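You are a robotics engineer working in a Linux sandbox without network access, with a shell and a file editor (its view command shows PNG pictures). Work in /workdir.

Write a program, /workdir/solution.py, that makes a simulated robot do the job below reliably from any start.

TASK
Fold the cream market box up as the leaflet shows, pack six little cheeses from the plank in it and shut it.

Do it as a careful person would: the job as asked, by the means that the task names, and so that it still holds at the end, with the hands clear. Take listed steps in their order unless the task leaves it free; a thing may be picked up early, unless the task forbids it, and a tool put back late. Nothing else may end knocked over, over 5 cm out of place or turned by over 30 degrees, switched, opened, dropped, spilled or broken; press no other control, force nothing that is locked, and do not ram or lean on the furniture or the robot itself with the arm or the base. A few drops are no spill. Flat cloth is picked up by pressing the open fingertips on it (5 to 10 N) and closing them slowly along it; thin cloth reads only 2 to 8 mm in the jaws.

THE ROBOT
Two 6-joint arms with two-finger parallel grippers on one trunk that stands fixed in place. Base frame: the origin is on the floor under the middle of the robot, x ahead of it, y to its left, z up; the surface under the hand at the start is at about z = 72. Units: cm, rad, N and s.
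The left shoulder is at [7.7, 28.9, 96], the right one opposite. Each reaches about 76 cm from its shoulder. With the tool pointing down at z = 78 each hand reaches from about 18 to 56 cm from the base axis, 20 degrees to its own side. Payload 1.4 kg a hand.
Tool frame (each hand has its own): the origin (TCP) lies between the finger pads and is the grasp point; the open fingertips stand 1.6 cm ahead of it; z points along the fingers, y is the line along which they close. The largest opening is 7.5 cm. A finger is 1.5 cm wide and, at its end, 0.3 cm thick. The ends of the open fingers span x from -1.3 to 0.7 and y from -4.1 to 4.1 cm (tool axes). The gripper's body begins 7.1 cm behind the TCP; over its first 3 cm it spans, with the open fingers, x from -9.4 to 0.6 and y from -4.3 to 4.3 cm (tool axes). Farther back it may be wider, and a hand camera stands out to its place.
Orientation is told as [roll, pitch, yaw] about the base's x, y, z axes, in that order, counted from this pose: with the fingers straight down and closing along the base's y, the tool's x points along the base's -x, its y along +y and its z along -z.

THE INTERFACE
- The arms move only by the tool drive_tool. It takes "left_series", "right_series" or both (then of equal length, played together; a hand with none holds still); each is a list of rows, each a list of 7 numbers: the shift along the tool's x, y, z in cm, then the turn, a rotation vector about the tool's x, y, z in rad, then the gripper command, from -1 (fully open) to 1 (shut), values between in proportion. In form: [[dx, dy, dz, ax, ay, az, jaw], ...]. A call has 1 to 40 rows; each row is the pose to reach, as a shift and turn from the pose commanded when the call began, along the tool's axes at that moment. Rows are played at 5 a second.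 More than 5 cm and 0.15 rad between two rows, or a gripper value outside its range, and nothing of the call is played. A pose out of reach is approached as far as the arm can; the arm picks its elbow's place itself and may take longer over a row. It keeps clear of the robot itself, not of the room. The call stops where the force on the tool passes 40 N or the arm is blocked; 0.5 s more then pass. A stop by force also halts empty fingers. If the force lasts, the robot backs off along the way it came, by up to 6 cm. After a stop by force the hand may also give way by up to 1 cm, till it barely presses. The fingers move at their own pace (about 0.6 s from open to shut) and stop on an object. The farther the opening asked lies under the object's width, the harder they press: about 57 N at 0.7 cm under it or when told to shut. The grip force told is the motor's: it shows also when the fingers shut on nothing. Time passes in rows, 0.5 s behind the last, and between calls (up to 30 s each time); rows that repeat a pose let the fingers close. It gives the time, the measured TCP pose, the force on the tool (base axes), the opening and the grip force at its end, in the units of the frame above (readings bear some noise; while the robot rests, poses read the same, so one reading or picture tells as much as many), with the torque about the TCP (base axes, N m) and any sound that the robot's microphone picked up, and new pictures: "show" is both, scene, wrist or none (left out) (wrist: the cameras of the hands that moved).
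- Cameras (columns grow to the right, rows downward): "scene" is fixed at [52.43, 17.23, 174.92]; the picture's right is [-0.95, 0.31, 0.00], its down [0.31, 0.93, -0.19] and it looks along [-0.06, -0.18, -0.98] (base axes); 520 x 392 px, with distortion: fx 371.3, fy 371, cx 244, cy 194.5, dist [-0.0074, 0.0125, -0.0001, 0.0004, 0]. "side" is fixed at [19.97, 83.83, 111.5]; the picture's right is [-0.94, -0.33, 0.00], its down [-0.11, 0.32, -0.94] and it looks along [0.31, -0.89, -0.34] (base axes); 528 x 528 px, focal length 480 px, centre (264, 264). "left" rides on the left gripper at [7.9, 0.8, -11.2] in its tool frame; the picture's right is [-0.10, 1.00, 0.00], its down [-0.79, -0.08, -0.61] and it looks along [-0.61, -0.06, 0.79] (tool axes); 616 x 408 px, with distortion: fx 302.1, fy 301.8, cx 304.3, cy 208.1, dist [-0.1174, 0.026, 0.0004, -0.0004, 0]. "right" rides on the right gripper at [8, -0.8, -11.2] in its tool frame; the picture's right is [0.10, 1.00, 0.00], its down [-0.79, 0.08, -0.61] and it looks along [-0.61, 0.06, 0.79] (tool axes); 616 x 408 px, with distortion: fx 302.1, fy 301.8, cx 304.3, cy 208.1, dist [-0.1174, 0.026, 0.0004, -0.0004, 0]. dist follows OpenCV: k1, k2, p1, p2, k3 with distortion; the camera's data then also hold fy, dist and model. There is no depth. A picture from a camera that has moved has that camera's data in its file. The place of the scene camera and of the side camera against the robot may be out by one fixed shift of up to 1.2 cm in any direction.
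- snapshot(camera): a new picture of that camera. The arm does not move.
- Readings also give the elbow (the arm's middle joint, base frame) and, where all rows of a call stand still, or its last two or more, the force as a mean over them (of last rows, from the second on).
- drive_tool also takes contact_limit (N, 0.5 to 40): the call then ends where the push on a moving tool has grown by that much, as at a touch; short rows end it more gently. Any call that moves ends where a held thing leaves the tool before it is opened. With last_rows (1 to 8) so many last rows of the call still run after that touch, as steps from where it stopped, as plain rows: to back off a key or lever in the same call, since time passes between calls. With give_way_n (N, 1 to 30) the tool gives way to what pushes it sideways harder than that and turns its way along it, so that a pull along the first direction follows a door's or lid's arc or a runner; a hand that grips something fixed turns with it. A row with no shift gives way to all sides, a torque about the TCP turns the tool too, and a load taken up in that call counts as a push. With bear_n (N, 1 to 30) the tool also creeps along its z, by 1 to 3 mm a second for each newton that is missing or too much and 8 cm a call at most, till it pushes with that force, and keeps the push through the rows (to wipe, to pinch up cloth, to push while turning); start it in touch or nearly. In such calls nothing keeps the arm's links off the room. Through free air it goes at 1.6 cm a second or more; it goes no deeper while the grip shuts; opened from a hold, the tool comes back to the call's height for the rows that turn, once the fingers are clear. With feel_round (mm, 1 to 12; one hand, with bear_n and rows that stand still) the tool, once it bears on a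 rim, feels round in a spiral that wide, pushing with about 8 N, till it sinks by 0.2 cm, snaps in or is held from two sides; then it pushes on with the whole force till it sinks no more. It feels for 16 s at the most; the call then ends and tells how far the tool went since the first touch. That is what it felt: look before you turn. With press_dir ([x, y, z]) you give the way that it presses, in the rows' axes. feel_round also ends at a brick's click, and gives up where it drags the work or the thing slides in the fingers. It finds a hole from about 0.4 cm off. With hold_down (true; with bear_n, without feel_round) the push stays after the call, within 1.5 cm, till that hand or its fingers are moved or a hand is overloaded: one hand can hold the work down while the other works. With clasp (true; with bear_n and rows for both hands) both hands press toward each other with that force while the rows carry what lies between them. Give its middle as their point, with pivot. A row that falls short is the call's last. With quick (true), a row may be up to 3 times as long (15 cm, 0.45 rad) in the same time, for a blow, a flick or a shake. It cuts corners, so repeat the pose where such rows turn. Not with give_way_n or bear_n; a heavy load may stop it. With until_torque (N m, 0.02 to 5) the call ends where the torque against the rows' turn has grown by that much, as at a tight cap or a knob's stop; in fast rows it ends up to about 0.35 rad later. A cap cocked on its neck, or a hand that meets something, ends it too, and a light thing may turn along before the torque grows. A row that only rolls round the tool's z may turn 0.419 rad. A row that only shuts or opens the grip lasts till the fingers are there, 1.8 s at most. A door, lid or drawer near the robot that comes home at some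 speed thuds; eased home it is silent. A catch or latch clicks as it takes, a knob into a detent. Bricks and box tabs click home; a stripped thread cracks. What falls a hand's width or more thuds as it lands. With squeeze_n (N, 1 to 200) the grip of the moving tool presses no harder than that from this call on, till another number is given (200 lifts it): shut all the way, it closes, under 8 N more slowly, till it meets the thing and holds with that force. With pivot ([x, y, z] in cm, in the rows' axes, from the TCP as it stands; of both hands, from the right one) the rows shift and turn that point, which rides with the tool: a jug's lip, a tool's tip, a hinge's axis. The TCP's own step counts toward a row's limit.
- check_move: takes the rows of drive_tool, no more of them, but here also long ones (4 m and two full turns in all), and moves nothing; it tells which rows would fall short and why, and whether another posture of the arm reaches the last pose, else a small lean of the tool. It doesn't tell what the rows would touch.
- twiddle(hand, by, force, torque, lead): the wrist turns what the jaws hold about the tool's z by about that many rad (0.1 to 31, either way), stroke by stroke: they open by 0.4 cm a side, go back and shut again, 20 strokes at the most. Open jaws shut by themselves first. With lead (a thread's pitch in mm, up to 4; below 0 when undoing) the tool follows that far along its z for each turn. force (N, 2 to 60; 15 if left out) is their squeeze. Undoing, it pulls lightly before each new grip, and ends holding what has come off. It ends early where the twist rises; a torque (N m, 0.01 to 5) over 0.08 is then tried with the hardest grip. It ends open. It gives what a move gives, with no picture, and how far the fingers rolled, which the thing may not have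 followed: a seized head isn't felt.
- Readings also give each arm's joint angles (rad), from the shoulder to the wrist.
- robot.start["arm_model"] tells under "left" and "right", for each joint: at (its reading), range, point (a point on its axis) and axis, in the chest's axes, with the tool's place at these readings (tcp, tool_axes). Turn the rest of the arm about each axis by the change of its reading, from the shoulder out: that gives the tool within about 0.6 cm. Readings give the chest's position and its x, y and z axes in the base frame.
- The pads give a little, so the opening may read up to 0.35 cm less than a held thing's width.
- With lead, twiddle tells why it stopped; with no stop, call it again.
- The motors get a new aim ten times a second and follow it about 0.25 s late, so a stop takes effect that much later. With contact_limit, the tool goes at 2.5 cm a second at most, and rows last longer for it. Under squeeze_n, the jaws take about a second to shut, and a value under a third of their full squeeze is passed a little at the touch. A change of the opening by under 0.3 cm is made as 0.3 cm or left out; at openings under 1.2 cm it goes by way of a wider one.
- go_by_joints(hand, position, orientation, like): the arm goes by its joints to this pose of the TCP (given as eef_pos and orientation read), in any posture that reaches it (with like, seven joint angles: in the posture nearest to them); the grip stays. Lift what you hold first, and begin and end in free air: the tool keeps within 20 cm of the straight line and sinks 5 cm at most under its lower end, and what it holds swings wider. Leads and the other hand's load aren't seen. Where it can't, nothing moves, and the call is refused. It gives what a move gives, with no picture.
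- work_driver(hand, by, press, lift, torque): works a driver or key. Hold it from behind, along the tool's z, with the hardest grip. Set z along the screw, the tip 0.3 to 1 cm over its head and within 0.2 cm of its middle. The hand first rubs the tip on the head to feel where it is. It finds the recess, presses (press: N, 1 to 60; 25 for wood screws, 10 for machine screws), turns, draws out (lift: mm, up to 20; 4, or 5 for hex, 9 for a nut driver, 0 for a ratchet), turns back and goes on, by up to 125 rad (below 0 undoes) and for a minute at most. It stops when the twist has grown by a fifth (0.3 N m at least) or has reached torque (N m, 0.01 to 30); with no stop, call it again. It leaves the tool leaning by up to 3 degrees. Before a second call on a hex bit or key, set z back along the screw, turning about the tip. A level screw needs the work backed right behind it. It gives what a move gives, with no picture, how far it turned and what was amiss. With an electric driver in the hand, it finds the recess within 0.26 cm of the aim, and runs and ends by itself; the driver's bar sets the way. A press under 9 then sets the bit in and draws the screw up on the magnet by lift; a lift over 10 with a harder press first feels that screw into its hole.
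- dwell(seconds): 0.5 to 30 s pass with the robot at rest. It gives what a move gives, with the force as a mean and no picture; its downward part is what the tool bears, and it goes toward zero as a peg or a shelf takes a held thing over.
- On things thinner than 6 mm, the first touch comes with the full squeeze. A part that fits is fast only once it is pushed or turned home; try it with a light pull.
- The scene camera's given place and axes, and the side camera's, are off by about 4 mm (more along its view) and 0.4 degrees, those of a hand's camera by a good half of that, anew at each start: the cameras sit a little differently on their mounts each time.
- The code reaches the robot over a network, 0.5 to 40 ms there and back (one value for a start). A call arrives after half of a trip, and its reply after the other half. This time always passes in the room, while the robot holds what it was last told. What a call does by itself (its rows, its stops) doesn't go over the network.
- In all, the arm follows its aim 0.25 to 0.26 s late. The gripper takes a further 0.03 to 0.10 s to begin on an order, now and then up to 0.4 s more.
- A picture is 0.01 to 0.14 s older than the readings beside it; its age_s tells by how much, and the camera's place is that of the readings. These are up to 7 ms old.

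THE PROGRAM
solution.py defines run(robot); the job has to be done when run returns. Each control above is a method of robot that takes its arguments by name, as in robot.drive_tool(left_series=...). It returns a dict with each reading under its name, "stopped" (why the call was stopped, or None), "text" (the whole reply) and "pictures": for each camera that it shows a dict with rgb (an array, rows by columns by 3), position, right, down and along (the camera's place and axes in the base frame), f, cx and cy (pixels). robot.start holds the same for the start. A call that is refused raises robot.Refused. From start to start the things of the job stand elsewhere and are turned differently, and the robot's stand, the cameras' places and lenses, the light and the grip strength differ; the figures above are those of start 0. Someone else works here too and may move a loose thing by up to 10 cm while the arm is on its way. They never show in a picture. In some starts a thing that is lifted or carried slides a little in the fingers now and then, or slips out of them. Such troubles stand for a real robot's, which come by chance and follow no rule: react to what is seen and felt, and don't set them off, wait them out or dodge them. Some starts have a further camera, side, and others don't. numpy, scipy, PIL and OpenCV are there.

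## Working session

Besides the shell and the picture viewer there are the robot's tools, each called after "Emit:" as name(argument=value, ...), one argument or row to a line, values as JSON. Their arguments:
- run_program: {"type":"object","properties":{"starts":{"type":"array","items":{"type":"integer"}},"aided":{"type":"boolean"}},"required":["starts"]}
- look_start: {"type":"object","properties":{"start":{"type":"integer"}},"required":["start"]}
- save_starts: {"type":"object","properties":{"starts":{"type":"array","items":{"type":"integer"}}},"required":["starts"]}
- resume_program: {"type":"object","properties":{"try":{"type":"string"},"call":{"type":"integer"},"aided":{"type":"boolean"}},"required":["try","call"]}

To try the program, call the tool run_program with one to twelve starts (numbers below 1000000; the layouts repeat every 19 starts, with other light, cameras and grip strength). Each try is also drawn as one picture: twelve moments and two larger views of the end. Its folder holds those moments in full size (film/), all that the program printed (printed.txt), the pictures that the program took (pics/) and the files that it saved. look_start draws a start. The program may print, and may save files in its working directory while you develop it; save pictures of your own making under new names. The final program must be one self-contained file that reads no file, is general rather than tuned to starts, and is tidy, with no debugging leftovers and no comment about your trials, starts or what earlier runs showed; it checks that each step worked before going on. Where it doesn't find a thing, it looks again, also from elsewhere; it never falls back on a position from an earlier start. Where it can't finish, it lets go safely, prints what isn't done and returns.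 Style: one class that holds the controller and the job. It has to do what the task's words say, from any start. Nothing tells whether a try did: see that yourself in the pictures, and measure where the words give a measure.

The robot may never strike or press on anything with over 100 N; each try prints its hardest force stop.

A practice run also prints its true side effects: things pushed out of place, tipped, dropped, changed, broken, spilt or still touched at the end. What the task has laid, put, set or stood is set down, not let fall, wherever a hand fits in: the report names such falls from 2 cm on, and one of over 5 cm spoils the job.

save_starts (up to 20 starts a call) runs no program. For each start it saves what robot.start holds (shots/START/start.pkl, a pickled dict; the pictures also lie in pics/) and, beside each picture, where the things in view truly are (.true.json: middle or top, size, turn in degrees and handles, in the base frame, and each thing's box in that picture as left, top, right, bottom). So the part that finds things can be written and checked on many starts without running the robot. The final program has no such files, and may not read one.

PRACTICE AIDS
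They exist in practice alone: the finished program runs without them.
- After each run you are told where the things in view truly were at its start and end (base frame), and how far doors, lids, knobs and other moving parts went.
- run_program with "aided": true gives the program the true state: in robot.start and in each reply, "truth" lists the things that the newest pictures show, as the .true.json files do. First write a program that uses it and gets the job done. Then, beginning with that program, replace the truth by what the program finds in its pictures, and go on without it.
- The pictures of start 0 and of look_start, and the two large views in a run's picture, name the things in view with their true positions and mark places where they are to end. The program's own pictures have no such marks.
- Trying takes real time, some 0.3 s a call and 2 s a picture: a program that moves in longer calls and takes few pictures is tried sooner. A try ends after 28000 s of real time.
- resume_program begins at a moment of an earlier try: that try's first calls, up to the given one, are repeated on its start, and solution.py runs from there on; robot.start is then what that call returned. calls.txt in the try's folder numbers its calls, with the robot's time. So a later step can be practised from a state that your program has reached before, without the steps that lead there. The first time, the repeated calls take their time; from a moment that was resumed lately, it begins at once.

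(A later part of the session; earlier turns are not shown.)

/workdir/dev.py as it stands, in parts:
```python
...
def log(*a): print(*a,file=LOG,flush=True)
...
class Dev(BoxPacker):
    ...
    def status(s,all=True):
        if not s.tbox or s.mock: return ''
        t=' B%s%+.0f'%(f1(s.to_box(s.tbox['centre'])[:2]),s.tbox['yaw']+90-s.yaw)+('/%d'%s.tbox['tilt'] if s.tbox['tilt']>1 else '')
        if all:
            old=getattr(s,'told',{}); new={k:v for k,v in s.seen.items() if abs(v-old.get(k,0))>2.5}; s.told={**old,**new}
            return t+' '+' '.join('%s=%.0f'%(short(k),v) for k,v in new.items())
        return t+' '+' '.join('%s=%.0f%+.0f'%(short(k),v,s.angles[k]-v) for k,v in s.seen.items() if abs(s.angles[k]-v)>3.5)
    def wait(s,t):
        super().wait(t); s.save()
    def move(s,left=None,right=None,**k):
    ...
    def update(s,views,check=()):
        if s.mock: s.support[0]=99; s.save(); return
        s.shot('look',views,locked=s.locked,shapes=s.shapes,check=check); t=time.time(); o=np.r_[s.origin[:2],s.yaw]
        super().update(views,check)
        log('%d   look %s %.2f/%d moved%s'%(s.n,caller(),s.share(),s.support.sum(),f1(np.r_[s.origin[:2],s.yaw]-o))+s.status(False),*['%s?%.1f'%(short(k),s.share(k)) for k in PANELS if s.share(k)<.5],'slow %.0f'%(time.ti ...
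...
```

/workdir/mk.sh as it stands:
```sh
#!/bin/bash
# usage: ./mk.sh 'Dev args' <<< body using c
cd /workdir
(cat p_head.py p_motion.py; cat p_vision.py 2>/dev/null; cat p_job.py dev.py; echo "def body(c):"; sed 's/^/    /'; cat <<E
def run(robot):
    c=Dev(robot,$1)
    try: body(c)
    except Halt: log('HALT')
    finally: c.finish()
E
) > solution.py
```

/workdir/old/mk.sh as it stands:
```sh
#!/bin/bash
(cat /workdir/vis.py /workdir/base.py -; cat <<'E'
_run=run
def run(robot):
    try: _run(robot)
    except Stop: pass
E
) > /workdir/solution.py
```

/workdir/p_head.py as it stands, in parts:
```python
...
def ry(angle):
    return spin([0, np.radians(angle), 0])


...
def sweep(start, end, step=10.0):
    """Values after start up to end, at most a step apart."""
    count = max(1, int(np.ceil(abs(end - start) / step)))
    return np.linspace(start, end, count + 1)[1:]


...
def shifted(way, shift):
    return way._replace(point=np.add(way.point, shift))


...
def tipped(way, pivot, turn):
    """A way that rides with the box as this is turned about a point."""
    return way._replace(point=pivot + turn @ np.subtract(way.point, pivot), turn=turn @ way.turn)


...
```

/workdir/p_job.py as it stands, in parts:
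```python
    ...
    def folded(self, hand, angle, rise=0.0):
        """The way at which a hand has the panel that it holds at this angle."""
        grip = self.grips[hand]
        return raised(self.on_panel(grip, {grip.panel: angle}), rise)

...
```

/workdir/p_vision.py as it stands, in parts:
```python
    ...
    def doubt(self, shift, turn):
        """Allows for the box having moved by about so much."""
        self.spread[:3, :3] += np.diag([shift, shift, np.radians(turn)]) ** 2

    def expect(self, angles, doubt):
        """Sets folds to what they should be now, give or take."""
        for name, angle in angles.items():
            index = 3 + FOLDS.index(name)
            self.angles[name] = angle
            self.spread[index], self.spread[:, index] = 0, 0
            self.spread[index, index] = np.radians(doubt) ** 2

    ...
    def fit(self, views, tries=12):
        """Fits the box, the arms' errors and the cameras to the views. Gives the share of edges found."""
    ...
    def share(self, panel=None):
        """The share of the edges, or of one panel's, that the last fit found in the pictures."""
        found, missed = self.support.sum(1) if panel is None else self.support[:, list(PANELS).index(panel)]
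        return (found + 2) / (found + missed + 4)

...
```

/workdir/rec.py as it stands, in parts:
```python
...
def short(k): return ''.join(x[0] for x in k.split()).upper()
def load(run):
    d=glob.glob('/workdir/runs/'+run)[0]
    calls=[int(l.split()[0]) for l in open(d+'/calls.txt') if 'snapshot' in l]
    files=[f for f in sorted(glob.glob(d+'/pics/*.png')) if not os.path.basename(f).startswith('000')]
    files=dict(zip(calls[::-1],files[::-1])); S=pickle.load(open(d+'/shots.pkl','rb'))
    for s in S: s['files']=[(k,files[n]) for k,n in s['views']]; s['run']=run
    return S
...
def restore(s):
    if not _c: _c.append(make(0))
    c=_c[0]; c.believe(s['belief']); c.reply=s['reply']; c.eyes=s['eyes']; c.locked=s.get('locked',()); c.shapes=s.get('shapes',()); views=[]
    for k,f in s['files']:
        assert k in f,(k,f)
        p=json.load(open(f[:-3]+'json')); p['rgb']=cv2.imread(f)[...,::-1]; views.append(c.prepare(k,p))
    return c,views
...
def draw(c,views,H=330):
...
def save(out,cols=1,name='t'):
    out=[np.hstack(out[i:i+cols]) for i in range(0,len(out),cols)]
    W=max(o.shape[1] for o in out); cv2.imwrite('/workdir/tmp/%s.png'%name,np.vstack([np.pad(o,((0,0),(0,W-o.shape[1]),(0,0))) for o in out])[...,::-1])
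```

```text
truly, at the start (base frame, cm): cream market box middle [44.5, 17.4, 72.1], turned -87.0 degrees; little cheese middle [45.8, -9.4, 74.2], turned -160.0 degrees; cream market box inside top [44.7, 17.4, 72.3], turned -87.0 degrees; little cheese middle [37.6, -9.6, 74.2], turned -57.0 degrees; little cheese middle [46.0, -17.8, 74.2], turned 121.0 degrees; little cheese middle [37.8, -18.0, 74.2], turned -3.0 degrees; little cheese middle [54.0, -9.1, 74.2], turned -54.0 degrees; little cheese middle [54.2, -17.5, 74.2], turned 68.0 degrees; cream market box front wall middle [34.9, 16.9, 72.1], turned to -0.0 degrees (shut 90.0, open 0.0); cream market box wall top middle [32.1, 16.8, 72.1], turned to 0.0 degrees (shut 90.0, open 0.0); cream market box inner wall middle [29.4, 16.7, 72.1], turned to 0.0 degrees (shut 90.0, open 0.0); cream market box right front ear middle [35.4, 4.8, 72.1], turned to -0.0 degrees (shut 90.0, open 0.0); cream market box right side middle [45.1, 5.3, 72.1], turned to 0.0 degrees (shut 90.0, open 0.0); cream market box left front ear middle [34.2, 29.0, 72.1], turned to -0.0 degrees (shut 90.0, open 0.0); cream market box left side middle [43.9, 29.5, 72.1], turned to -0.0 degrees (shut 90.0, open 0.0); cream market box back wall middle [54.1, 17.9, 72.1], turned to -0.0 degrees (shut 90.0, open 0.0)
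truly, at the end (base frame, cm): cream market box middle [40.9, 8.2, 72.1], turned -67.0 degrees; little cheese middle [44.1, 9.3, 73.5], turned -14.0 degrees; cream market box inside top [41.1, 8.3, 72.3], turned -67.0 degrees; little cheese middle [41.9, 14.8, 73.5], turned -113.0 degrees; little cheese middle [45.9, 4.5, 73.5], turned -6.0 degrees; little cheese middle [38.1, 7.4, 73.5], turned 51.0 degrees; little cheese middle [35.9, 13.0, 73.5], turned 177.0 degrees; little cheese middle [40.6, 1.8, 73.5], turned 118.0 degrees; cream market box right front ear middle [37.3, -0.7, 74.6], turned to 89.6 degrees (shut 90.0, open 0.0); plank middle [45.9, -13.6, 72.5], turned -88.0 degrees; cream market box wall top middle [34.6, 5.6, 77.1], turned to 83.0 degrees (shut 90.0, open 0.0); cream market box right side middle [44.7, -0.7, 74.6], turned to 89.6 degrees (shut 90.0, open 0.0); cream market box right lid wing middle [44.9, 0.0, 75.1], turned to 92.0 degrees (shut 90.0, open 0.0); cream market box front wall middle [34.3, 5.4, 74.6], turned to 89.5 degrees (shut 90.0, open 0.0); cream market box inner wall middle [35.0, 5.7, 74.7], turned to 96.1 degrees (shut 90.0, open 0.0); cream market box lid flap middle [35.4, 5.9, 74.9], turned to 86.7 degrees (shut 90.0, open 0.0)
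truly, parts that move: cream market box front wall turns from 90 (shut) to 0 (open) degrees: -0 at the start, -0 to 90.6 on the way, 89.5 at the end; cream market box wall top turns from 90 (shut) to 0 (open) degrees: 0 at the start, 0 to 97.3 on the way, 83 at the end; cream market box inner wall turns from 90 (shut) to 0 (open) degrees: 0 at the start, 0 to 110.6 on the way, 96.1 at the end; cream market box right front ear turns from 90 (shut) to 0 (open) degrees: -0 at the start, -8.5 to 139.4 on the way, 89.6 at the end; cream market box right side turns from 90 (shut) to 0 (open) degrees: 0 at the start, 0 to 140.2 on the way, 89.6 at the end; cream market box left front ear turns from 90 (shut) to 0 (open) degrees: -0 at the start, -9.7 to 138.9 on the way, 89.6 at the end; cream market box left side turns from 90 (shut) to 0 (open) degrees: -0 at the start, -0 to 140.8 on the way, 89.6 at the end; cream market box back wall turns from 90 (shut) to 0 (open) degrees: -0 at the start, -1 to 90.5 on the way, 87.4 at the end
The box is folded, packed and shut.

start 2: the program ran to its end; ended at 471 s after 236 calls; force stops 0; side effects: none; picture: runs/072_start2/film.png
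truly, at the start (base frame, cm): cream market box middle [41.8, 14.7, 72.1], turned -87.0 degrees; little cheese middle [38.7, -9.1, 74.2], turned -60.0 degrees; cream market box inside top [42.0, 14.7, 72.3], turned -87.0 degrees; little cheese middle [46.7, -17.6, 74.2], turned 118.0 degrees; little cheese middle [38.5, -17.5, 74.2], turned -6.0 degrees; little cheese middle [46.9, -9.2, 74.2], turned -163.0 degrees; little cheese middle [55.1, -9.4, 74.2], turned -57.0 degrees; little cheese middle [54.9, -17.8, 74.2], turned 65.0 degrees; cream market box front wall middle [32.2, 14.2, 72.1], turned to -0.0 degrees (shut 90.0, open 0.0); cream market box wall top middle [29.4, 14.0, 72.1], turned to 0.0 degrees (shut 90.0, open 0.0); cream market box inner wall middle [26.7, 13.9, 72.1], turned to 0.0 degrees (shut 90.0, open 0.0); cream market box right front ear middle [32.8, 2.1, 72.1], turned to -0.0 degrees (shut 90.0, open 0.0); cream market box right side middle [42.5, 2.6, 72.1], turned to 0.0 degrees (shut 90.0, open 0.0); cream market box left front ear middle [31.4, 26.3, 72.1], turned to -0.0 degrees (shut 90.0, open 0.0); cream market box left side middle [41.2, 26.8, 72.1], turned to -0.0 degrees (shut 90.0, open 0.0); cream market box back wall middle [51.5, 15.2, 72.1], turned to -0.0 degrees (shut 90.0, open 0.0)
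truly, at the end (base frame, cm): cream market box middle [38.7, 24.2, 72.1], turned -111.0 degrees; little cheese middle [38.7, -9.1, 74.2], turned -60.0 degrees; cream market box inside top [38.9, 24.1, 72.3], turned -111.0 degrees; little cheese middle [46.7, -17.6, 74.2], turned 118.0 degrees; little cheese middle [38.5, -17.5, 74.2], turned -6.0 degrees; little cheese middle [46.9, -9.2, 74.2], turned -163.0 degrees; little cheese middle [55.1, -9.4, 74.2], turned -57.0 degrees; little cheese middle [54.9, -17.8, 74.2], turned 65.0 degrees; cream market box left front ear middle [34.7, 32.9, 74.6], turned to 89.6 degrees (shut 90.0, open 0.0); cream market box wall top middle [32.3, 26.6, 77.1], turned to 86.1 degrees (shut 90.0, open 0.0); cream market box left side middle [42.1, 33.3, 74.6], turned to 89.4 degrees (shut 90.0, open 0.0); cream market box inner wall middle [32.7, 26.5, 74.7], turned to 93.0 degrees (shut 90.0, open 0.0); cream market box front wall middle [32.0, 26.7, 74.6], turned to 89.4 degrees (shut 90.0, open 0.0); cream market box left back ear middle [47.9, 28.2, 74.6], turned to 82.8 degrees (shut 90.0, open 0.0); cream market box right front ear middle [30.0, 20.3, 74.7], turned to 89.6 degrees (shut 90.0, open 0.0); plank middle [46.8, -13.4, 72.5], turned -91.0 degrees
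truly, parts that move: cream market box front wall turns from 90 (shut) to 0 (open) degrees: -0 at the start, -0.1 to 90.7 on the way, 89.4 at the end; cream market box wall top turns from 90 (shut) to 0 (open) degrees: 0 at the start, 0 to 97.2 on the way, 86.1 at the end; cream market box inner wall turns from 90 (shut) to 0 (open) degrees: 0 at the start, 0 to 109.1 on the way, 93 at the end; cream market box right front ear turns from 90 (shut) to 0 (open) degrees: -0 at the start, -8.6 to 138.2 on the way, 89.6 at the end; cream market box right side turns from 90 (shut) to 0 (open) degrees: 0 at the start, 0 to 140.3 on the way, 89 at the end; cream market box left front ear turns from 90 (shut) to 0 (open) degrees: -0 at the start, -10.1 to 139.4 on the way, 89.6 at the end; cream market box left side turns from 90 (shut) to 0 (open) degrees: -0 at the start, -0 to 141 on the way, 89.4 at the end; cream market box back wall turns from 90 (shut) to 0 (open) degrees: -0 at the start, -0 to 21.6 on the way, 4.7 at the end
Failed to fold the right wing: the left hand has no hold.
Failed to fold the right wing: the left hand has no hold.
Failed to fold the right wing: the left hand has no hold.

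start 3: the program ran to its end; ended at 732 s after 368 calls; force stops 0; side effects: none; picture: runs/072_start3/film.png
truly, at the start (base frame, cm): cream market box middle [44.2, 13.5, 72.1], turned -86.0 degrees; little cheese middle [45.0, -9.3, 74.2], turned -162.0 degrees; cream market box inside top [44.4, 13.5, 72.3], turned -86.0 degrees; little cheese middle [53.2, -17.7, 74.2], turned 66.0 degrees; little cheese middle [36.8, -17.7, 74.2], turned -5.0 degrees; little cheese middle [45.0, -17.7, 74.2], turned 120.0 degrees; little cheese middle [53.2, -9.3, 74.2], turned -56.0 degrees; little cheese middle [36.8, -9.3, 74.2], turned -59.0 degrees; plank middle [45.0, -13.5, 72.5], turned -90.0 degrees; cream market box wall top middle [31.8, 12.7, 72.1], turned to 0.0 degrees (shut 90.0, open 0.0); cream market box inner wall middle [29.1, 12.5, 72.1], turned to 0.0 degrees (shut 90.0, open 0.0); cream market box front wall middle [34.6, 12.9, 72.1], turned to -0.0 degrees (shut 90.0, open 0.0); cream market box right front ear middle [35.3, 0.8, 72.1], turned to -0.0 degrees (shut 90.0, open 0.0); cream market box left front ear middle [33.7, 24.9, 72.1], turned to -0.0 degrees (shut 90.0, open 0.0); cream market box right side middle [45.0, 1.4, 72.1], turned to 0.0 degrees (shut 90.0, open 0.0); cream market box left side middle [43.4, 25.6, 72.1], turned to -0.0 degrees (shut 90.0, open 0.0)
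truly, at the end (base frame, cm): cream market box middle [40.6, 6.8, 72.1], turned -69.0 degrees; little cheese middle [43.8, 8.0, 73.5], turned -18.0 degrees; cream market box inside top [40.8, 6.8, 72.3], turned -69.0 degrees; little cheese middle [41.8, 13.5, 73.5], turned -114.0 degrees; little cheese middle [45.5, 2.9, 73.5], turned -7.0 degrees; little cheese middle [37.6, 6.2, 73.5], turned 49.0 degrees; little cheese middle [35.9, 12.1, 73.5], turned 176.0 degrees; little cheese middle [39.9, 0.5, 73.5], turned 125.0 degrees; cream market box right front ear middle [36.6, -2.0, 74.6], turned to 89.6 degrees (shut 90.0, open 0.0); plank middle [45.0, -13.5, 72.5], turned -90.0 degrees; cream market box wall top middle [34.2, 4.3, 77.1], turned to 85.4 degrees (shut 90.0, open 0.0); cream market box right side middle [44.1, -2.3, 74.6], turned to 89.6 degrees (shut 90.0, open 0.0); cream market box right lid wing middle [44.3, -1.6, 75.1], turned to 91.8 degrees (shut 90.0, open 0.0); cream market box front wall middle [33.9, 4.2, 74.6], turned to 89.4 degrees (shut 90.0, open 0.0); cream market box inner wall middle [34.6, 4.5, 74.7], turned to 93.8 degrees (shut 90.0, open 0.0); cream market box lid flap middle [35.0, 4.6, 74.9], turned to 86.7 degrees (shut 90.0, open 0.0)
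truly, parts that move: cream market box wall top turns from 90 (shut) to 0 (open) degrees: 0 at the start, 0 to 97.1 on the way, 85.4 at the end; cream market box inner wall turns from 90 (shut) to 0 (open) degrees: 0 at the start, 0 to 110.9 on the way, 93.8 at the end; cream market box front wall turns from 90 (shut) to 0 (open) degrees: -0 at the start, -0 to 90.6 on the way, 89.4 at the end; cream market box right front ear turns from 90 (shut) to 0 (open) degrees: -0 at the start, -9.4 to 138 on the way, 89.6 at the end; cream market box left front ear turns from 90 (shut) to 0 (open) degrees: -0 at the start, -9.4 to 138.2 on the way, 89.6 at the end; cream market box right side turns from 90 (shut) to 0 (open) degrees: 0 at the start, 0 to 140.7 on the way, 89.6 at the end; cream market box left side turns from 90 (shut) to 0 (open) degrees: -0 at the start, -0 to 140.7 on the way, 89.6 at the end; cream market box left back ear turns from 90 (shut) to 0 (open) degrees: 0 at the start, -9.6 to 140.3 on the way, 82.6 at the end
The box is folded, packed and shut.

start 13: the program ran to its end; ended at 738 s after 368 calls; force stops 0; side effects: none; picture: runs/072_start13/film.png
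truly, at the start (base frame, cm): cream market box middle [41.6, 14.1, 72.1], turned -77.0 degrees; little cheese middle [35.7, -17.6, 74.2], turned -6.0 degrees; cream market box inside top [41.8, 14.2, 72.3], turned -77.0 degrees; little cheese middle [43.9, -17.7, 74.2], turned 118.0 degrees; little cheese middle [44.1, -9.3, 74.2], turned -163.0 degrees; little cheese middle [52.3, -9.5, 74.2], turned -57.0 degrees; little cheese middle [35.9, -9.2, 74.2], turned -60.0 degrees; little cheese middle [52.1, -17.9, 74.2], turned 65.0 degrees; cream market box inner wall middle [26.9, 10.7, 72.1], turned to 0.0 degrees (shut 90.0, open 0.0); cream market box wall top middle [29.5, 11.3, 72.1], turned to 0.0 degrees (shut 90.0, open 0.0); cream market box front wall middle [32.3, 12.0, 72.1], turned to -0.0 degrees (shut 90.0, open 0.0); cream market box right front ear middle [34.9, 0.1, 72.1], turned to -0.0 degrees (shut 90.0, open 0.0); plank middle [44.0, -13.5, 72.5], turned -91.0 degrees; cream market box left front ear middle [29.4, 23.7, 72.1], turned to -0.0 degrees (shut 90.0, open 0.0); cream market box right side middle [44.4, 2.3, 72.1], turned to 0.0 degrees (shut 90.0, open 0.0); cream market box left side middle [38.9, 25.9, 72.1], turned to -0.0 degrees (shut 90.0, open 0.0)
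truly, at the end (base frame, cm): cream market box middle [40.3, 7.5, 72.1], turned -68.0 degrees; little cheese middle [43.5, 8.6, 73.5], turned -18.0 degrees; cream market box inside top [40.5, 7.6, 72.3], turned -68.0 degrees; little cheese middle [41.4, 14.2, 73.5], turned -115.0 degrees; little cheese middle [45.2, 3.7, 73.5], turned -9.0 degrees; little cheese middle [37.6, 6.6, 73.5], turned 48.0 degrees; little cheese middle [35.5, 12.2, 73.5], turned 176.0 degrees; little cheese middle [39.7, 1.3, 73.5], turned 125.0 degrees; cream market box right front ear middle [36.6, -1.3, 74.6], turned to 89.6 degrees (shut 90.0, open 0.0); plank middle [44.0, -13.5, 72.5], turned -91.0 degrees; cream market box wall top middle [34.0, 4.9, 77.1], turned to 83.4 degrees (shut 90.0, open 0.0); cream market box right side middle [44.0, -1.4, 74.6], turned to 89.7 degrees (shut 90.0, open 0.0); cream market box right lid wing middle [44.2, -0.8, 75.1], turned to 91.7 degrees (shut 90.0, open 0.0); cream market box front wall middle [33.7, 4.8, 74.6], turned to 89.4 degrees (shut 90.0, open 0.0); cream market box inner wall middle [34.3, 5.1, 74.7], turned to 95.7 degrees (shut 90.0, open 0.0); cream market box lid flap middle [34.8, 5.2, 74.9], turned to 86.6 degrees (shut 90.0, open 0.0)
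truly, parts that move: cream market box inner wall turns from 90 (shut) to 0 (open) degrees: 0 at the start, 0 to 109.8 on the way, 95.7 at the end; cream market box wall top turns from 90 (shut) to 0 (open) degrees: 0 at the start, 0 to 97.2 on the way, 83.4 at the end; cream market box front wall turns from 90 (shut) to 0 (open) degrees: -0 at the start, -0 to 90.6 on the way, 89.4 at the end; cream market box right front ear turns from 90 (shut) to 0 (open) degrees: -0 at the start, -9 to 138.8 on the way, 89.6 at the end; cream market box left front ear turns from 90 (shut) to 0 (open) degrees: -0 at the start, -9.7 to 138.7 on the way, 89.6 at the end; cream market box right side turns from 90 (shut) to 0 (open) degrees: 0 at the start, 0 to 140.5 on the way, 89.7 at the end; cream market box left side turns from 90 (shut) to 0 (open) degrees: -0 at the start, -0 to 140.8 on the way, 89.7 at the end; cream market box left back ear turns from 90 (shut) to 0 (open) degrees: 0 at the start, -9.9 to 140.4 on the way, 82.7 at the end
The box is folded, packed and shut.

start 18: the program ran to its end; ended at 753 s after 380 calls; force stops 0; side effects: none; picture: runs/072_start18/film.png
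truly, at the start (base frame, cm): cream market box middle [42.3, 17.7, 72.1], turned -105.0 degrees; little cheese middle [48.6, -7.7, 74.2], turned -42.0 degrees; cream market box inside top [42.5, 17.7, 72.3], turned -105.0 degrees; little cheese middle [40.7, -9.7, 74.2], turned -147.0 degrees; little cheese middle [34.8, -19.9, 74.2], turned 9.0 degrees; little cheese middle [42.7, -17.9, 74.2], turned 134.0 degrees; little cheese middle [32.7, -11.7, 74.2], turned -45.0 degrees; little cheese middle [50.7, -15.9, 74.2], turned 80.0 degrees; cream market box right front ear middle [29.8, 8.5, 72.1], turned to -0.0 degrees (shut 90.0, open 0.0); cream market box front wall middle [33.0, 20.2, 72.1], turned to -0.0 degrees (shut 90.0, open 0.0); cream market box wall top middle [30.3, 20.9, 72.1], turned to 0.0 degrees (shut 90.0, open 0.0); cream market box inner wall middle [27.7, 21.6, 72.1], turned to 0.0 degrees (shut 90.0, open 0.0); cream market box right side middle [39.2, 6.0, 72.1], turned to 0.0 degrees (shut 90.0, open 0.0); plank middle [41.7, -13.8, 72.5], turned -76.0 degrees; cream market box left front ear middle [36.0, 31.9, 72.1], turned to -0.0 degrees (shut 90.0, open 0.0); cream market box right back ear middle [48.5, 3.6, 72.1], turned to 0.0 degrees (shut 90.0, open 0.0)
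truly, at the end (base frame, cm): cream market box middle [41.3, 6.3, 72.1], turned -69.0 degrees; little cheese middle [44.5, 7.3, 73.5], turned -103.0 degrees; cream market box inside top [41.5, 6.4, 72.3], turned -69.0 degrees; little cheese middle [42.5, 13.1, 73.5], turned 6.0 degrees; little cheese middle [46.3, 2.5, 73.5], turned -9.0 degrees; little cheese middle [38.5, 5.5, 73.5], turned -170.0 degrees; little cheese middle [36.5, 11.0, 73.5], turned 137.0 degrees; little cheese middle [40.5, 0.1, 73.5], turned 65.0 degrees; plank middle [41.7, -13.8, 72.5], turned -76.0 degrees; cream market box right front ear middle [37.3, -2.4, 74.6], turned to 89.6 degrees (shut 90.0, open 0.0); cream market box wall top middle [34.9, 3.9, 77.1], turned to 84.0 degrees (shut 90.0, open 0.0); cream market box right side middle [44.8, -2.7, 74.6], turned to 89.6 degrees (shut 90.0, open 0.0); cream market box right lid wing middle [45.0, -2.1, 75.1], turned to 90.7 degrees (shut 90.0, open 0.0); cream market box front wall middle [34.6, 3.8, 74.6], turned to 89.4 degrees (shut 90.0, open 0.0); cream market box inner wall middle [35.3, 4.0, 74.7], turned to 95.1 degrees (shut 90.0, open 0.0); cream market box lid flap middle [35.7, 4.2, 74.8], turned to 86.0 degrees (shut 90.0, open 0.0)
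truly, parts that move: cream market box right front ear turns from 90 (shut) to 0 (open) degrees: -0 at the start, -9.1 to 137.3 on the way, 89.6 at the end; cream market box front wall turns from 90 (shut) to 0 (open) degrees: -0 at the start, -0 to 90.7 on the way, 89.4 at the end; cream market box wall top turns from 90 (shut) to 0 (open) degrees: 0 at the start, 0 to 97 on the way, 84 at the end; cream market box inner wall turns from 90 (shut) to 0 (open) degrees: 0 at the start, 0 to 106.9 on the way, 95.1 at the end; cream market box right side turns from 90 (shut) to 0 (open) degrees: 0 at the start, 0 to 140.5 on the way, 89.6 at the end; cream market box left front ear turns from 90 (shut) to 0 (open) degrees: -0 at the start, -1.5 to 137.9 on the way, 89.6 at the end; cream market box right back ear turns from 90 (shut) to 0 (open) degrees: 0 at the start, -9.4 to 140.3 on the way, 82.8 at the end; cream market box left side turns from 90 (shut) to 0 (open) degrees: -0 at the start, -0 to 135 on the way, 89.6 at the end
The box is folded, packed and shut.

start 4: the program ran to its end; ended at 741 s after 375 calls; force stops 0; side effects: none; picture: runs/072_start4/film.png
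truly, at the start (base frame, cm): cream market box middle [44.7, 12.8, 72.1], turned -66.0 degrees; little cheese middle [51.9, -18.3, 74.2], turned 62.0 degrees; cream market box inside top [44.8, 12.9, 72.3], turned -66.0 degrees; little cheese middle [43.7, -17.7, 74.2], turned 115.0 degrees; little cheese middle [35.5, -17.1, 74.2], turned -9.0 degrees; little cheese middle [52.5, -9.9, 74.2], turned -60.0 degrees; little cheese middle [36.1, -8.7, 74.2], turned -63.0 degrees; little cheese middle [44.3, -9.3, 74.2], turned -166.0 degrees; cream market box inner wall middle [30.8, 6.7, 72.1], turned to 0.0 degrees (shut 90.0, open 0.0); cream market box wall top middle [33.3, 7.8, 72.1], turned to 0.0 degrees (shut 90.0, open 0.0); cream market box front wall middle [35.8, 8.9, 72.1], turned to -0.0 degrees (shut 90.0, open 0.0); plank middle [44.0, -13.5, 72.5], turned -94.0 degrees; cream market box left front ear middle [30.9, 20.0, 72.1], turned to -0.0 degrees (shut 90.0, open 0.0); cream market box right front ear middle [40.6, -2.2, 72.1], turned to -0.0 degrees (shut 90.0, open 0.0); cream market box left side middle [39.8, 23.9, 72.1], turned to -0.0 degrees (shut 90.0, open 0.0); cream market box right side middle [49.5, 1.7, 72.1], turned to 0.0 degrees (shut 90.0, open 0.0)
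truly, at the end (base frame, cm): cream market box middle [40.6, 7.2, 72.1], turned -68.0 degrees; little cheese middle [43.6, 8.3, 73.5], turned -23.0 degrees; cream market box inside top [40.8, 7.3, 72.3], turned -68.0 degrees; little cheese middle [41.4, 13.7, 73.5], turned -121.0 degrees; little cheese middle [45.8, 3.2, 73.5], turned -10.0 degrees; little cheese middle [37.9, 6.4, 73.5], turned 43.0 degrees; little cheese middle [35.8, 12.0, 73.5], turned 173.0 degrees; little cheese middle [40.1, 0.8, 73.5], turned 122.0 degrees; cream market box right front ear middle [36.8, -1.6, 74.6], turned to 89.6 degrees (shut 90.0, open 0.0); plank middle [44.0, -13.6, 72.5], turned -94.0 degrees; cream market box wall top middle [34.3, 4.7, 77.0], turned to 91.6 degrees (shut 90.0, open 0.0); cream market box right side middle [44.2, -1.7, 74.6], turned to 89.5 degrees (shut 90.0, open 0.0); cream market box right lid wing middle [44.5, -1.1, 75.1], turned to 91.2 degrees (shut 90.0, open 0.0); cream market box front wall middle [33.9, 4.5, 74.6], turned to 89.4 degrees (shut 90.0, open 0.0); cream market box lid flap middle [35.0, 5.0, 74.9], turned to 86.5 degrees (shut 90.0, open 0.0); cream market box inner wall middle [34.6, 4.8, 74.6], turned to 87.5 degrees (shut 90.0, open 0.0)
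truly, parts that move: cream market box inner wall turns from 90 (shut) to 0 (open) degrees: 0 at the start, 0 to 110.7 on the way, 87.5 at the end; cream market box wall top turns from 90 (shut) to 0 (open) degrees: 0 at the start, 0 to 97.4 on the way, 91.6 at the end; cream market box front wall turns from 90 (shut) to 0 (open) degrees: -0 at the start, -0.1 to 90.6 on the way, 89.4 at the end; cream market box left front ear turns from 90 (shut) to 0 (open) degrees: -0 at the start, -9.5 to 138.3 on the way, 89.6 at the end; cream market box right front ear turns from 90 (shut) to 0 (open) degrees: -0 at the start, -8.8 to 138.6 on the way, 89.6 at the end; cream market box left side turns from 90 (shut) to 0 (open) degrees: -0 at the start, -0 to 140.7 on the way, 89.5 at the end; cream market box right side turns from 90 (shut) to 0 (open) degrees: 0 at the start, 0 to 140.4 on the way, 89.5 at the end; cream market box left back ear turns from 90 (shut) to 0 (open) degrees: 0 at the start, -9.7 to 141.3 on the way, 83 at the end
The box is folded, packed and shut.
```

```bash
cd /workdir && mkdir -p old/v72 && cp p_*.py dev.py old/v72/; awk '/== raise the back/{f=1} f{print}' runs/072_start2/log.txt | head -32 | cut -c1-190; echo; awk '/== raise the back/{f=1} f{print} /== fold the right wing/{if(f)exit}' runs/072_start3/log.txt | cut -c1-190; echo; grep -E "FAILED|!!s|!!st" runs/072_*/log.txt | cut -c6-15,24-200 | sed 's/; the commanded.*//'
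```

```text
== raise the back wall t=353
172 approach+3 l(2.1 9.7 9.2) d(0.1 0 0.2) F(-1 0 2) B(1.1 -0.5)-1  
175   look approach+4 0.95/583 moved(0 -0.1 0.2) B(1.1 -0.5)-1  
176 take+7 l(1.9 9.7 2.1) d(-0.1 0.1 0.1) F(1 0 1) B(1.1 -0.5)-1  
177 pinch+1 l(2.1 9.6 2.2) d(0.1 -0.1 0.2) F(0 1 0) w0.22 B(1.1 -0.5)-1  
178 hold+5 l(2.1 9.7 2.2) d(0.1 0 0.2) F(0 -1 0) w0.22 B(1.1 -0.6)-1  
179 carry+5 l(2.4 9.5 2.3) d(0.4 -0.2 0.2) F(0 0 3) w0.22 B(1.5 -0.8)-1  
180 pitch+8 l(-9.8 9.3 6.0) d(1.3 -0.4 0.5) F(-1 1 6) w0.19 B(-11.2 -0.6)-1/22 BW=22 
182 pitch+10 l(3.3 9.2 4.1) d(1.3 -0.4 2.1) F(-3 1 9) w0.22 B(2.9 -1.0)-1 BW=7 
185   look raise_back+7 0.83/517 moved(1.7 -0.4 0.1) B(1.2 -0.6)-1 LS=90+4 BW=7+25 LF?0.3 slow 5
== fold the right wing t=380
186 approach+3 r(-7.0 -5.2 9.3) d(-0.1 -0.2 0.1) F(-3 -3 0) B(1.2 -0.6)-1  
189   look approach+4 0.83/542 moved(0 0.1 -0.1) B(1.2 -0.7)-1 LS=89+5 slow 2
190 take+7 r(-6.8 -5.0 2.6) d(0 0 0.4) F(1 0 -1) B(1.2 -0.7)-1  
191 pinch+1 r(-6.8 -5.0 2.5) d(0 0 0.2) F(0 1 1) w0.89 B(1.2 -0.7)-1  
192 hold+5 r(-6.8 -5.0 2.5) d(0 0 0.3) F(0 0 1) w0.89 B(1.2 -0.7)-1  
193 release+5 l(1.5 9.8 10.7) d(-0.2 0.1 -0.5) F(0 0 -1) B(1.3 -0.7)-1  
194 park+1 l(-13.5 30.6 22.1) d(-0.1 0 0.1) F(0 0 0) B(1.3 -0.7)-1  
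195 carry+5 r(-6.5 -4.9 2.6) d(0.3 0.1 0.8) F(0 -2 1) w0.89 B(1.7 0.3)-1  
196 release+5 r(-6.7 -5.4 9.0) d(0.1 -0.4 -0.6) F(1 -2 -1) B(1.4 0.1)-2  
197 park+1 r(21.1 -63.2 21.7) d(0.1 0 -0.3) F(2 0 1) B(1.4 0.1)-2  
198 approach+3 l(11.5 -11.7 16.9) d(-0.3 -0.1 0.1) F(-2 1 0) B(1.4 0.1)-2  
200   look approach+4 0.78/415 moved(0 -0.7 -0.3) B(1.2 0.8)-1 RLW=1+64 BW=5+26 L=-1+7 L?0.4 RLW?0.3 slow 2
201 fold_lid_part+14 l(15.8 -10.2 9.0) d(-0.2 -0.1 0.1) F(-1 1 1) B(1.2 0.8)-1  
202 pinch+1 l(15.8 -10.3 9.0) d(-0.1 -0.1 0.1) F(0 0 0) B(1.2 0.8)-1  
FAILED fold the right wing the left hand has no hold
203 let_go+6 l(12.5 -11.9 10.4) d(0.1 -0.1 -0.2) F(0 0 0) B(1.2 0.8)-1  
204 let_go+11 l(14.0 -12.7 18.5) d(-0.2 0.1 -0.3) F(2 -1 -2) B(1.2 0.8)-1  
205 let_go+6 r(21.1 -62.4 25.8) d(0 0 0.2) F(-3 0 -1) B(1.2 0.8)-1  
206 let_go+11 r(21.2 -62.5 26.0) d(0.1 0 0.2) F(-1 0 -1) B(1.2 0.8)-1  
207 survey+2 l(-7.7 11.1 18.7) d(-0.1 -0.1 -0.3) F(1 0 -1) r(7.7 -37.4 18.9) d(-0.1 0 -0.1) F(0 2 0) B(1.2 0.8)-1  
210   look survey+3 0.81/549 moved(0 0.2 0) B(1.3 0.7)-1  L?0.2 RLW?0.4 

== raise the back wall t=350
171 approach+3 l(2.1 9.8 9.3) d(0.1 0.1 0.3) F(1 0 1) B(0.2 -1.0)-2  
174   look approach+4 0.94/623 moved(-0.1 0 0.1) B(0.2 -0.9)-2  
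175 take+7 l(2.0 9.7 2.1) d(0 0.1 0.1) F(0 1 1) B(0.2 -0.9)-2  
176 pinch+1 l(2.1 9.7 2.2) d(0.1 0 0.1) F(0 0 0) w0.20 B(0.2 -0.9)-2  
177 hold+5 l(2.1 9.7 2.2) d(0.1 0 0.1) F(0 0 0) w0.20 B(0.2 -0.9)-2  
178 carry+5 l(2.2 9.4 2.2) d(0.2 -0.3 0.1) F(-1 0 4) w0.20 B(0.4 -1.3)-2  
179 pitch+8 l(-10.5 9.6 5.8) d(0.6 -0.1 0.3) F(-2 0 2) w0.20 B(-12.9 -0.8)-1/75 LBE=88 BW=71 
181 pitch+10 l(2.1 9.7 2.2) d(0.1 0 0.1) F(0 1 0) w0.20 B(0.3 -0.9)-2 LBE=84 BW=32 
184   look raise_back+7 0.95/488 moved(-0.1 0 0) B(0.3 -0.9)-2  RFE?0.4 
== fold the right wing t=378

072_start1t:158 roll_front+42 r(-4.2 -2.5 2.8) d(0 0.5 0.7) F(0 -1 2) w2.99 B(0 0)-1 WT=97 IW=42 RFE=91 !!stopped in row 7 (right hand): the held thing left the tool
072_start2:FAILED fold the right wing the left hand has no hold
072_start2:FAILED fold the right wing the left hand has no hold
072_start2:FAILED fold the right wing the left hand has no hold
```

```bash
cd /workdir && cat > tmp/a.py <<'E'
exec(open('/workdir/rec.py').read())
S=[s for s in load('072_start2') if s['kind']=='look' and s['n']==185]; s=S[0]
c,views=restore(s); print({short(k):round(x) for k,x in c.angles.items()})
c.fit(views); print('fit',c.share(),{short(k):(round(x),round(c.share(k),2)) for k,x in c.angles.items()},c.support.sum(1))
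out=[draw(c,views)]
c,views=restore(s); c.update(views,s['check']); print('upd',c.share(),{short(k):(round(x),round(c.share(k),2)) for k,x in c.angles.items()},c.support.sum(1))
c,views=restore(s); c.expect({'back wall':7,'lid':0},4); c.doubt(1.5,3); c.update(views); print('true',c.share(),{short(k):(round(x),round(c.share(k),2)) for k,x in c.angles.items()},c.support.sum(1))
out.append(draw(c,views)); save(out)
E
python3 tmp/a.py; grep -E "pitch\+8" runs/072_*/log.txt runs/067_*/log.txt| grep -v "r(" | cut -c6-170; grep "pitch+8" runs/065_*/log.txt| grep -v "r(" | cut -c6-170
```

```text
{'LS': 88, 'RS': 89, 'LFE': 88, 'RFE': 89, 'LBE': 82, 'RBE': 84, 'FW': 89, 'WT': 87, 'IW': 94, 'BW': 29, 'L': 2, 'LLW': 0, 'RLW': 2, 'LF': -2}
fit 0.6754563894523327 {'LS': (89, np.float64(0.79)), 'RS': (89, np.float64(0.95)), 'LFE': (88, np.float64(0.78)), 'RFE': (89, np.float64(0.5)), 'LBE': (82, np.float64(0.43)), 'RBE': (84, np.float64(0.67)), 'FW': (89, np.float64(0.57)), 'WT': (88, np.float64(0.86)), 'IW': (94, np.float64(0.87)), 'BW': (26, np.float64(0.33)), 'L': (-1, np.float64(0.79)), 'LLW': (0, np.float64(0.31)), 'RLW': (2, np.float64(0.24)), 'LF': (-2, np.float64(0.68))} [331 158]
upd 0.8917910447761194 {'LS': (93, np.float64(0.84)), 'RS': (89, np.float64(0.97)), 'LFE': (88, np.float64(0.5)), 'RFE': (89, np.float64(0.5)), 'LBE': (80, np.float64(0.93)), 'RBE': (82, np.float64(0.9)), 'FW': (89, np.float64(0.91)), 'WT': (89, np.float64(0.86)), 'IW': (94, np.float64(0.87)), 'BW': (31, np.float64(0.67)), 'L': (7, np.float64(0.58)), 'LLW': (0, np.float64(0.92)), 'RLW': (72, np.float64(0.8)), 'LF': (78, np.float64(0.77))} [476  56]
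true 0.9252525252525252 {'LS': (91, np.float64(0.91)), 'RS': (89, np.float64(0.97)), 'LFE': (88, np.float64(0.5)), 'RFE': (89, np.float64(0.5)), 'LBE': (82, np.float64(0.87)), 'RBE': (83, np.float64(0.86)), 'FW': (89, np.float64(0.89)), 'WT': (88, np.float64(0.82)), 'IW': (94, np.float64(0.87)), 'BW': (5, np.float64(0.67)), 'L': (3, np.float64(0.73)), 'LLW': (-2, np.float64(0.9)), 'RLW': (3, np.float64(0.96)), 'LF': (-2, np.float64(0.96))} [456  35]
072_start1/log.txt:183 pitch+8 l(-10.5 9.6 5.9) d(0.6 -0.1 0.4) F(1 -1 1) w0.20 B(-12.7 0.4)+1/75 LBE=88 BW=71 
072_start11/log.txt:179 pitch+8 l(-10.5 9.5 5.8) d(0.6 -0.2 0.3) F(-2 1 1) w0.20 B(-12.8 -0.4)-1/75 LBE=88 BW=71 
072_start13/log.txt:179 pitch+8 l(-10.4 9.5 5.8) d(0.7 -0.2 0.3) F(-1 0 2) w0.21 B(-13.0 -0.4)-0/75 LBE=88 BW=72 
072_start16/log.txt:179 pitch+8 l(-10.6 9.6 5.8) d(0.5 -0.1 0.3) F(-2 1 1) w0.20 B(-12.2 -0.2)-0/76 LBE=88 BW=72 
072_start17/log.txt:181 pitch+8 l(-10.5 9.1 5.9) d(0.6 -0.6 0.5) F(3 -1 0) w0.21 B(-13.1 -0.4)+0/75 LBE=88 BW=71 
072_start18/log.txt:179 pitch+8 l(-10.5 9.6 5.8) d(0.6 -0.1 0.3) F(-3 1 3) w0.21 B(-12.1 -0.7)-1/75 LBE=88 BW=72 
072_start2/log.txt:180 pitch+8 l(-9.8 9.3 6.0) d(1.3 -0.4 0.5) F(-1 1 6) w0.19 B(-11.2 -0.6)-1/22 BW=22 
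072_start3/log.txt:179 pitch+8 l(-10.5 9.6 5.8) d(0.6 -0.1 0.3) F(-2 0 2) w0.20 B(-12.9 -0.8)-1/75 LBE=88 BW=71 
072_start4/log.txt:179 pitch+8 l(-10.7 9.6 5.8) d(0.4 0 0.3) F(-1 0 2) w0.21 B(-13.2 -0.6)-1/76 LBE=88 BW=72 
072_start5/log.txt:179 pitch+8 l(-10.4 9.6 5.9) d(0.7 -0.1 0.4) F(1 -1 2) w0.22 B(-12.9 0.2)+1/75 LBE=88 BW=72 
072_start8/log.txt:179 pitch+8 l(-10.4 9.5 5.8) d(0.7 -0.2 0.3) F(-1 0 2) w0.20 B(-12.7 -0.9)-1/75 LBE=88 BW=73 
072_start9/log.txt:179 pitch+8 l(-10.5 9.6 5.8) d(0.6 -0.1 0.3) F(-4 1 2) w0.20 B(-11.8 -1.3)-2/75 LBE=88 BW=70 
067_start0/log.txt:182 pitch+8 l(-10.4 9.6 5.8) d(0.7 -0.1 0.3) F(0 -1 3) w0.19 B(-12.9 0.6)+1/75 LBE=88 BW=72 
065_start1/log.txt:181 pitch+8 l(-10.2 9.5 5.8) d(0.9 -0.2 0.3) F(0 1 1) w0.20 B(-12.7 0.2)+1/75 LBE=88 BW=70 
065_start10/log.txt:178 pitch+8 l(-10.6 9.5 5.9) d(0.5 -0.2 0.4) F(-1 0 2) w0.20 B(-13.9 0.7)+2/75 LBE=88 BW=73 
065_start11/log.txt:185 pitch+8 l(-10.5 9.1 5.9) d(0.6 -0.6 0.4) F(-3 0 2) w0.20 B(-13.2 -0.8)-1/75 LBE=88 BW=70 
065_start13/log.txt:181 pitch+8 l(-10.3 9.2 6.1) d(0.9 -0.5 0.6) F(-2 0 2) w0.21 B(-13.3 -0.5)-1/75 LBE=88 BW=69 
065_start17/log.txt:208 pitch+8 l(-10.8 9.4 6.2) d(0.3 -0.3 0.7) F(-2 1 1) w0.21 B(-13.8 -0.2)-2/75 LBE=88 BW=72 
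065_start18/log.txt:178 pitch+8 l(-10.5 9.5 5.8) d(0.6 -0.2 0.3) F(-3 0 2) w0.21 B(-11.8 -0.8)-1/75 LBE=88 BW=71 
065_start2/log.txt:181 pitch+8 l(-9.7 9.5 5.6) d(1.4 -0.2 0.1) F(-2 0 0) w0.22 B(-11.8 -0.4)-1/75 LBE=88 BW=65 
065_start3/log.txt:181 pitch+8 l(-10.2 9.4 5.4) d(1.0 -0.3 -0.1) F(-2 0 1) w0.20 B(-12.3 -1.0)-1/75 LBE=88 BW=71 
065_start6/log.txt:178 pitch+8 l(-10.9 9.5 5.8) d(0.2 -0.1 0.3) F(-2 0 2) w0.20 B(-13.1 -0.3)+1/75 LBE=88 BW=72 
065_start8/log.txt:184 pitch+8 l(-10.1 9.5 5.7) d(1.0 -0.2 0.3) F(-2 0 1) w0.20 B(-13.0 -1.0)-2/74 LBE=88 BW=69 
065_start9/log.txt:214 pitch+8 l(-14.1 9.8 9.5) d(-3.0 0.1 4.0) F(0 0 3) w0.20 B(-13.3 -1.0)-2/43 LBE=86 BW=42 
```

View /workdir/tmp/t.png

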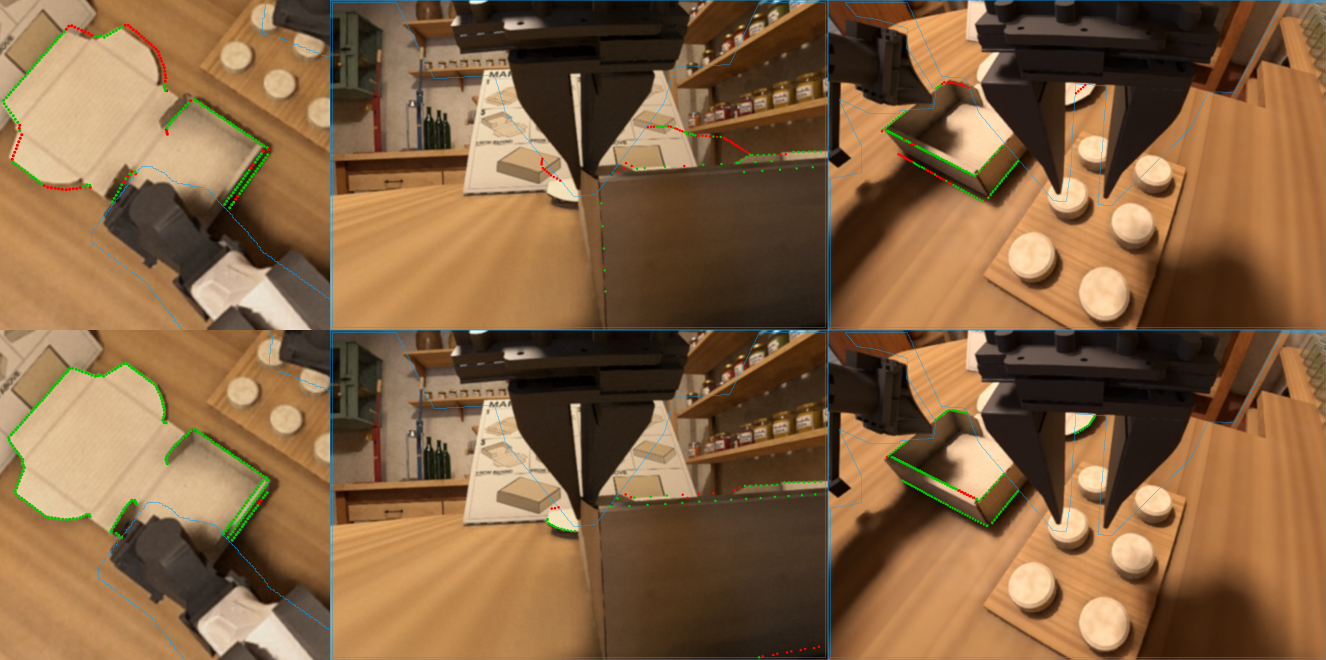

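```bash
cd /workdir && python3 - <<'E'
import pickle,glob,re
for d in sorted(glob.glob('runs/072_*'))+['runs/065_start2']:
    S=pickle.load(open(d+'/state.pkl','rb'))
    n=[int(l.split()[0]) for l in open(d+'/log.txt') if 'pitch+8' in l and ' r(' not in l][0]
    print(d,[round(S[k]['reply']['left_finger_force']) for k in (n-3,n-2,n-1,n,n+1)],[round(x,2) for x in S[n]['reply']['left_wrist_torque']],[round(x,2) for x in S[n+1]['reply']['left_wrist_torque']])
E
./mk.sh 'resume=("072_start2",179)' <<'E'
held=c.folded('left',89)
def w(a): return shifted(tipped(held,(7.15,0,0),ry(a)),(-a*.25,0,0))
for a0,a1 in ((0,12),(12,24),(24,36),(36,48),(48,62),(62,76)):
    c.move([w(a) for a in sweep(a0,a1,4)],step=2); log('  at',a1,c.reply['left_finger_force'],c.reply['left_wrist_torque'])
c.wait(10); log(c.status())
E
```

```text
runs/072_start1 [55, 55, 55, 55, 55] [0.06, -0.18, 0.04] [0.03, -0.13, 0.02]
runs/072_start11 [58, 57, 58, 58, 58] [0.02, -0.1, 0.02] [0.0, -0.18, 0.02]
runs/072_start13 [53, 53, 53, 53, 53] [-0.02, -0.19, 0.04] [0.0, -0.13, 0.01]
runs/072_start16 [60, 60, 60, 60, 60] [0.03, -0.2, 0.05] [-0.01, -0.17, -0.06]
runs/072_start17 [60, 60, 60, 60, 60] [0.01, -0.1, 0.0] [0.0, -0.15, 0.0]
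runs/072_start18 [51, 51, 51, 50, 51] [-0.05, -0.23, 0.12] [0.01, -0.16, -0.02]
runs/072_start2 [52, 52, 52, 52, 52] [-0.04, -0.47, -0.01] [-0.01, -0.41, -0.03]
runs/072_start3 [52, 52, 52, 52, 52] [-0.02, -0.19, 0.03] [-0.01, -0.16, -0.01]
runs/072_start4 [55, 55, 55, 55, 55] [0.03, -0.15, 0.01] [0.06, -0.16, 0.01]
runs/072_start5 [57, 57, 57, 58, 57] [0.08, -0.1, 0.03] [0.0, -0.17, -0.02]
runs/072_start8 [57, 58, 58, 58, 58] [0.02, -0.2, 0.02] [0.02, -0.2, -0.01]
runs/072_start9 [53, 53, 54, 53, 53] [-0.1, -0.19, 0.02] [0.01, -0.15, -0.03]
runs/065_start2 [52, 52, 52, 52, 52] [0.0, -0.17, 0.02] [0.0, -0.14, 0.02]
```

Emit:
resume_program(
  try="072_start2",
  call=179,
  aided=true,
)

```text
start 2: the program ran to its end; ended at 378 s after 7 calls; force stops 0; side effects: cheese box left side is still touched; picture: runs/073_start2/film.png
truly, at the start (base frame, cm): cream market box middle [41.8, 14.7, 72.1], turned -87.0 degrees; little cheese middle [38.7, -9.1, 74.2], turned -60.0 degrees; cream market box inside top [42.0, 14.7, 72.3], turned -87.0 degrees; little cheese middle [46.7, -17.6, 74.2], turned 118.0 degrees; little cheese middle [38.5, -17.5, 74.2], turned -6.0 degrees; little cheese middle [46.9, -9.2, 74.2], turned -163.0 degrees; little cheese middle [55.1, -9.4, 74.2], turned -57.0 degrees; little cheese middle [54.9, -17.8, 74.2], turned 65.0 degrees; cream market box front wall middle [32.2, 14.2, 72.1], turned to -0.0 degrees (shut 90.0, open 0.0); cream market box wall top middle [29.4, 14.0, 72.1], turned to 0.0 degrees (shut 90.0, open 0.0); cream market box inner wall middle [26.7, 13.9, 72.1], turned to 0.0 degrees (shut 90.0, open 0.0); cream market box right front ear middle [32.8, 2.1, 72.1], turned to -0.0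 degrees (shut 90.0, open 0.0); cream market box right side middle [42.5, 2.6, 72.1], turned to 0.0 degrees (shut 90.0, open 0.0); cream market box left front ear middle [31.4, 26.3, 72.1], turned to -0.0 degrees (shut 90.0, open 0.0); cream market box left side middle [41.2, 26.8, 72.1], turned to -0.0 degrees (shut 90.0, open 0.0); cream market box back wall middle [51.5, 15.2, 72.1], turned to -0.0 degrees (shut 90.0, open 0.0)
truly, at the end (base frame, cm): cream market box middle [34.6, 11.6, 77.5], turned -91.0 degrees; little cheese middle [38.7, -9.1, 74.2], turned -60.0 degrees; cream market box inside top [34.8, 11.6, 77.5], turned -91.0 degrees; little cheese middle [46.7, -17.6, 74.2], turned 118.0 degrees; little cheese middle [38.5, -17.5, 74.2], turned -6.0 degrees; little cheese middle [46.9, -9.2, 74.2], turned -163.0 degrees; little cheese middle [55.1, -9.4, 74.2], turned -57.0 degrees; little cheese middle [54.9, -17.8, 74.2], turned 65.0 degrees; cream market box left side middle [36.6, 21.3, 79.1], turned to 89.0 degrees (shut 90.0, open 0.0); cream market box left back ear middle [41.2, 18.5, 73.9], turned to 86.1 degrees (shut 90.0, open 0.0); cream market box left front ear middle [32.0, 18.4, 84.3], turned to 89.6 degrees (shut 90.0, open 0.0); cream market box wall top middle [33.7, 11.6, 85.9], turned to 86.6 degrees (shut 90.0, open 0.0); cream market box inner wall middle [32.2, 11.7, 84.0], turned to 92.5 degrees (shut 90.0, open 0.0); cream market box back wall middle [41.8, 11.5, 72.1], turned to 48.4 degrees (shut 90.0, open 0.0); cream market box front wall middle [31.7, 11.7, 84.5], turned to 89.4 degrees (shut 90.0, open 0.0); cream market box left lid wing middle [51.4, 22.4, 72.2], turned to 0.2 degrees (shut 90.0, open 0.0)
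truly, parts that move: cream market box front wall turns from 90 (shut) to 0 (open) degrees: -0 at the start, -0.1 to 90.7 on the way, 89.4 at the end; cream market box wall top turns from 90 (shut) to 0 (open) degrees: 0 at the start, 0 to 97.2 on the way, 86.6 at the end; cream market box inner wall turns from 90 (shut) to 0 (open) degrees: 0 at the start, 0 to 109.1 on the way, 92.5 at the end; cream market box right front ear turns from 90 (shut) to 0 (open) degrees: -0 at the start, -8.6 to 138.2 on the way, 89.6 at the end; cream market box right side turns from 90 (shut) to 0 (open) degrees: 0 at the start, 0 to 140.3 on the way, 89 at the end; cream market box left front ear turns from 90 (shut) to 0 (open) degrees: -0 at the start, -10.1 to 139.4 on the way, 89.6 at the end; cream market box left side turns from 90 (shut) to 0 (open) degrees: -0 at the start, -0 to 141 on the way, 89 at the end; cream market box back wall turns from 90 (shut) to 0 (open) degrees: -0 at the start, -0 to 48.5 on the way, 48.4 at the end
```

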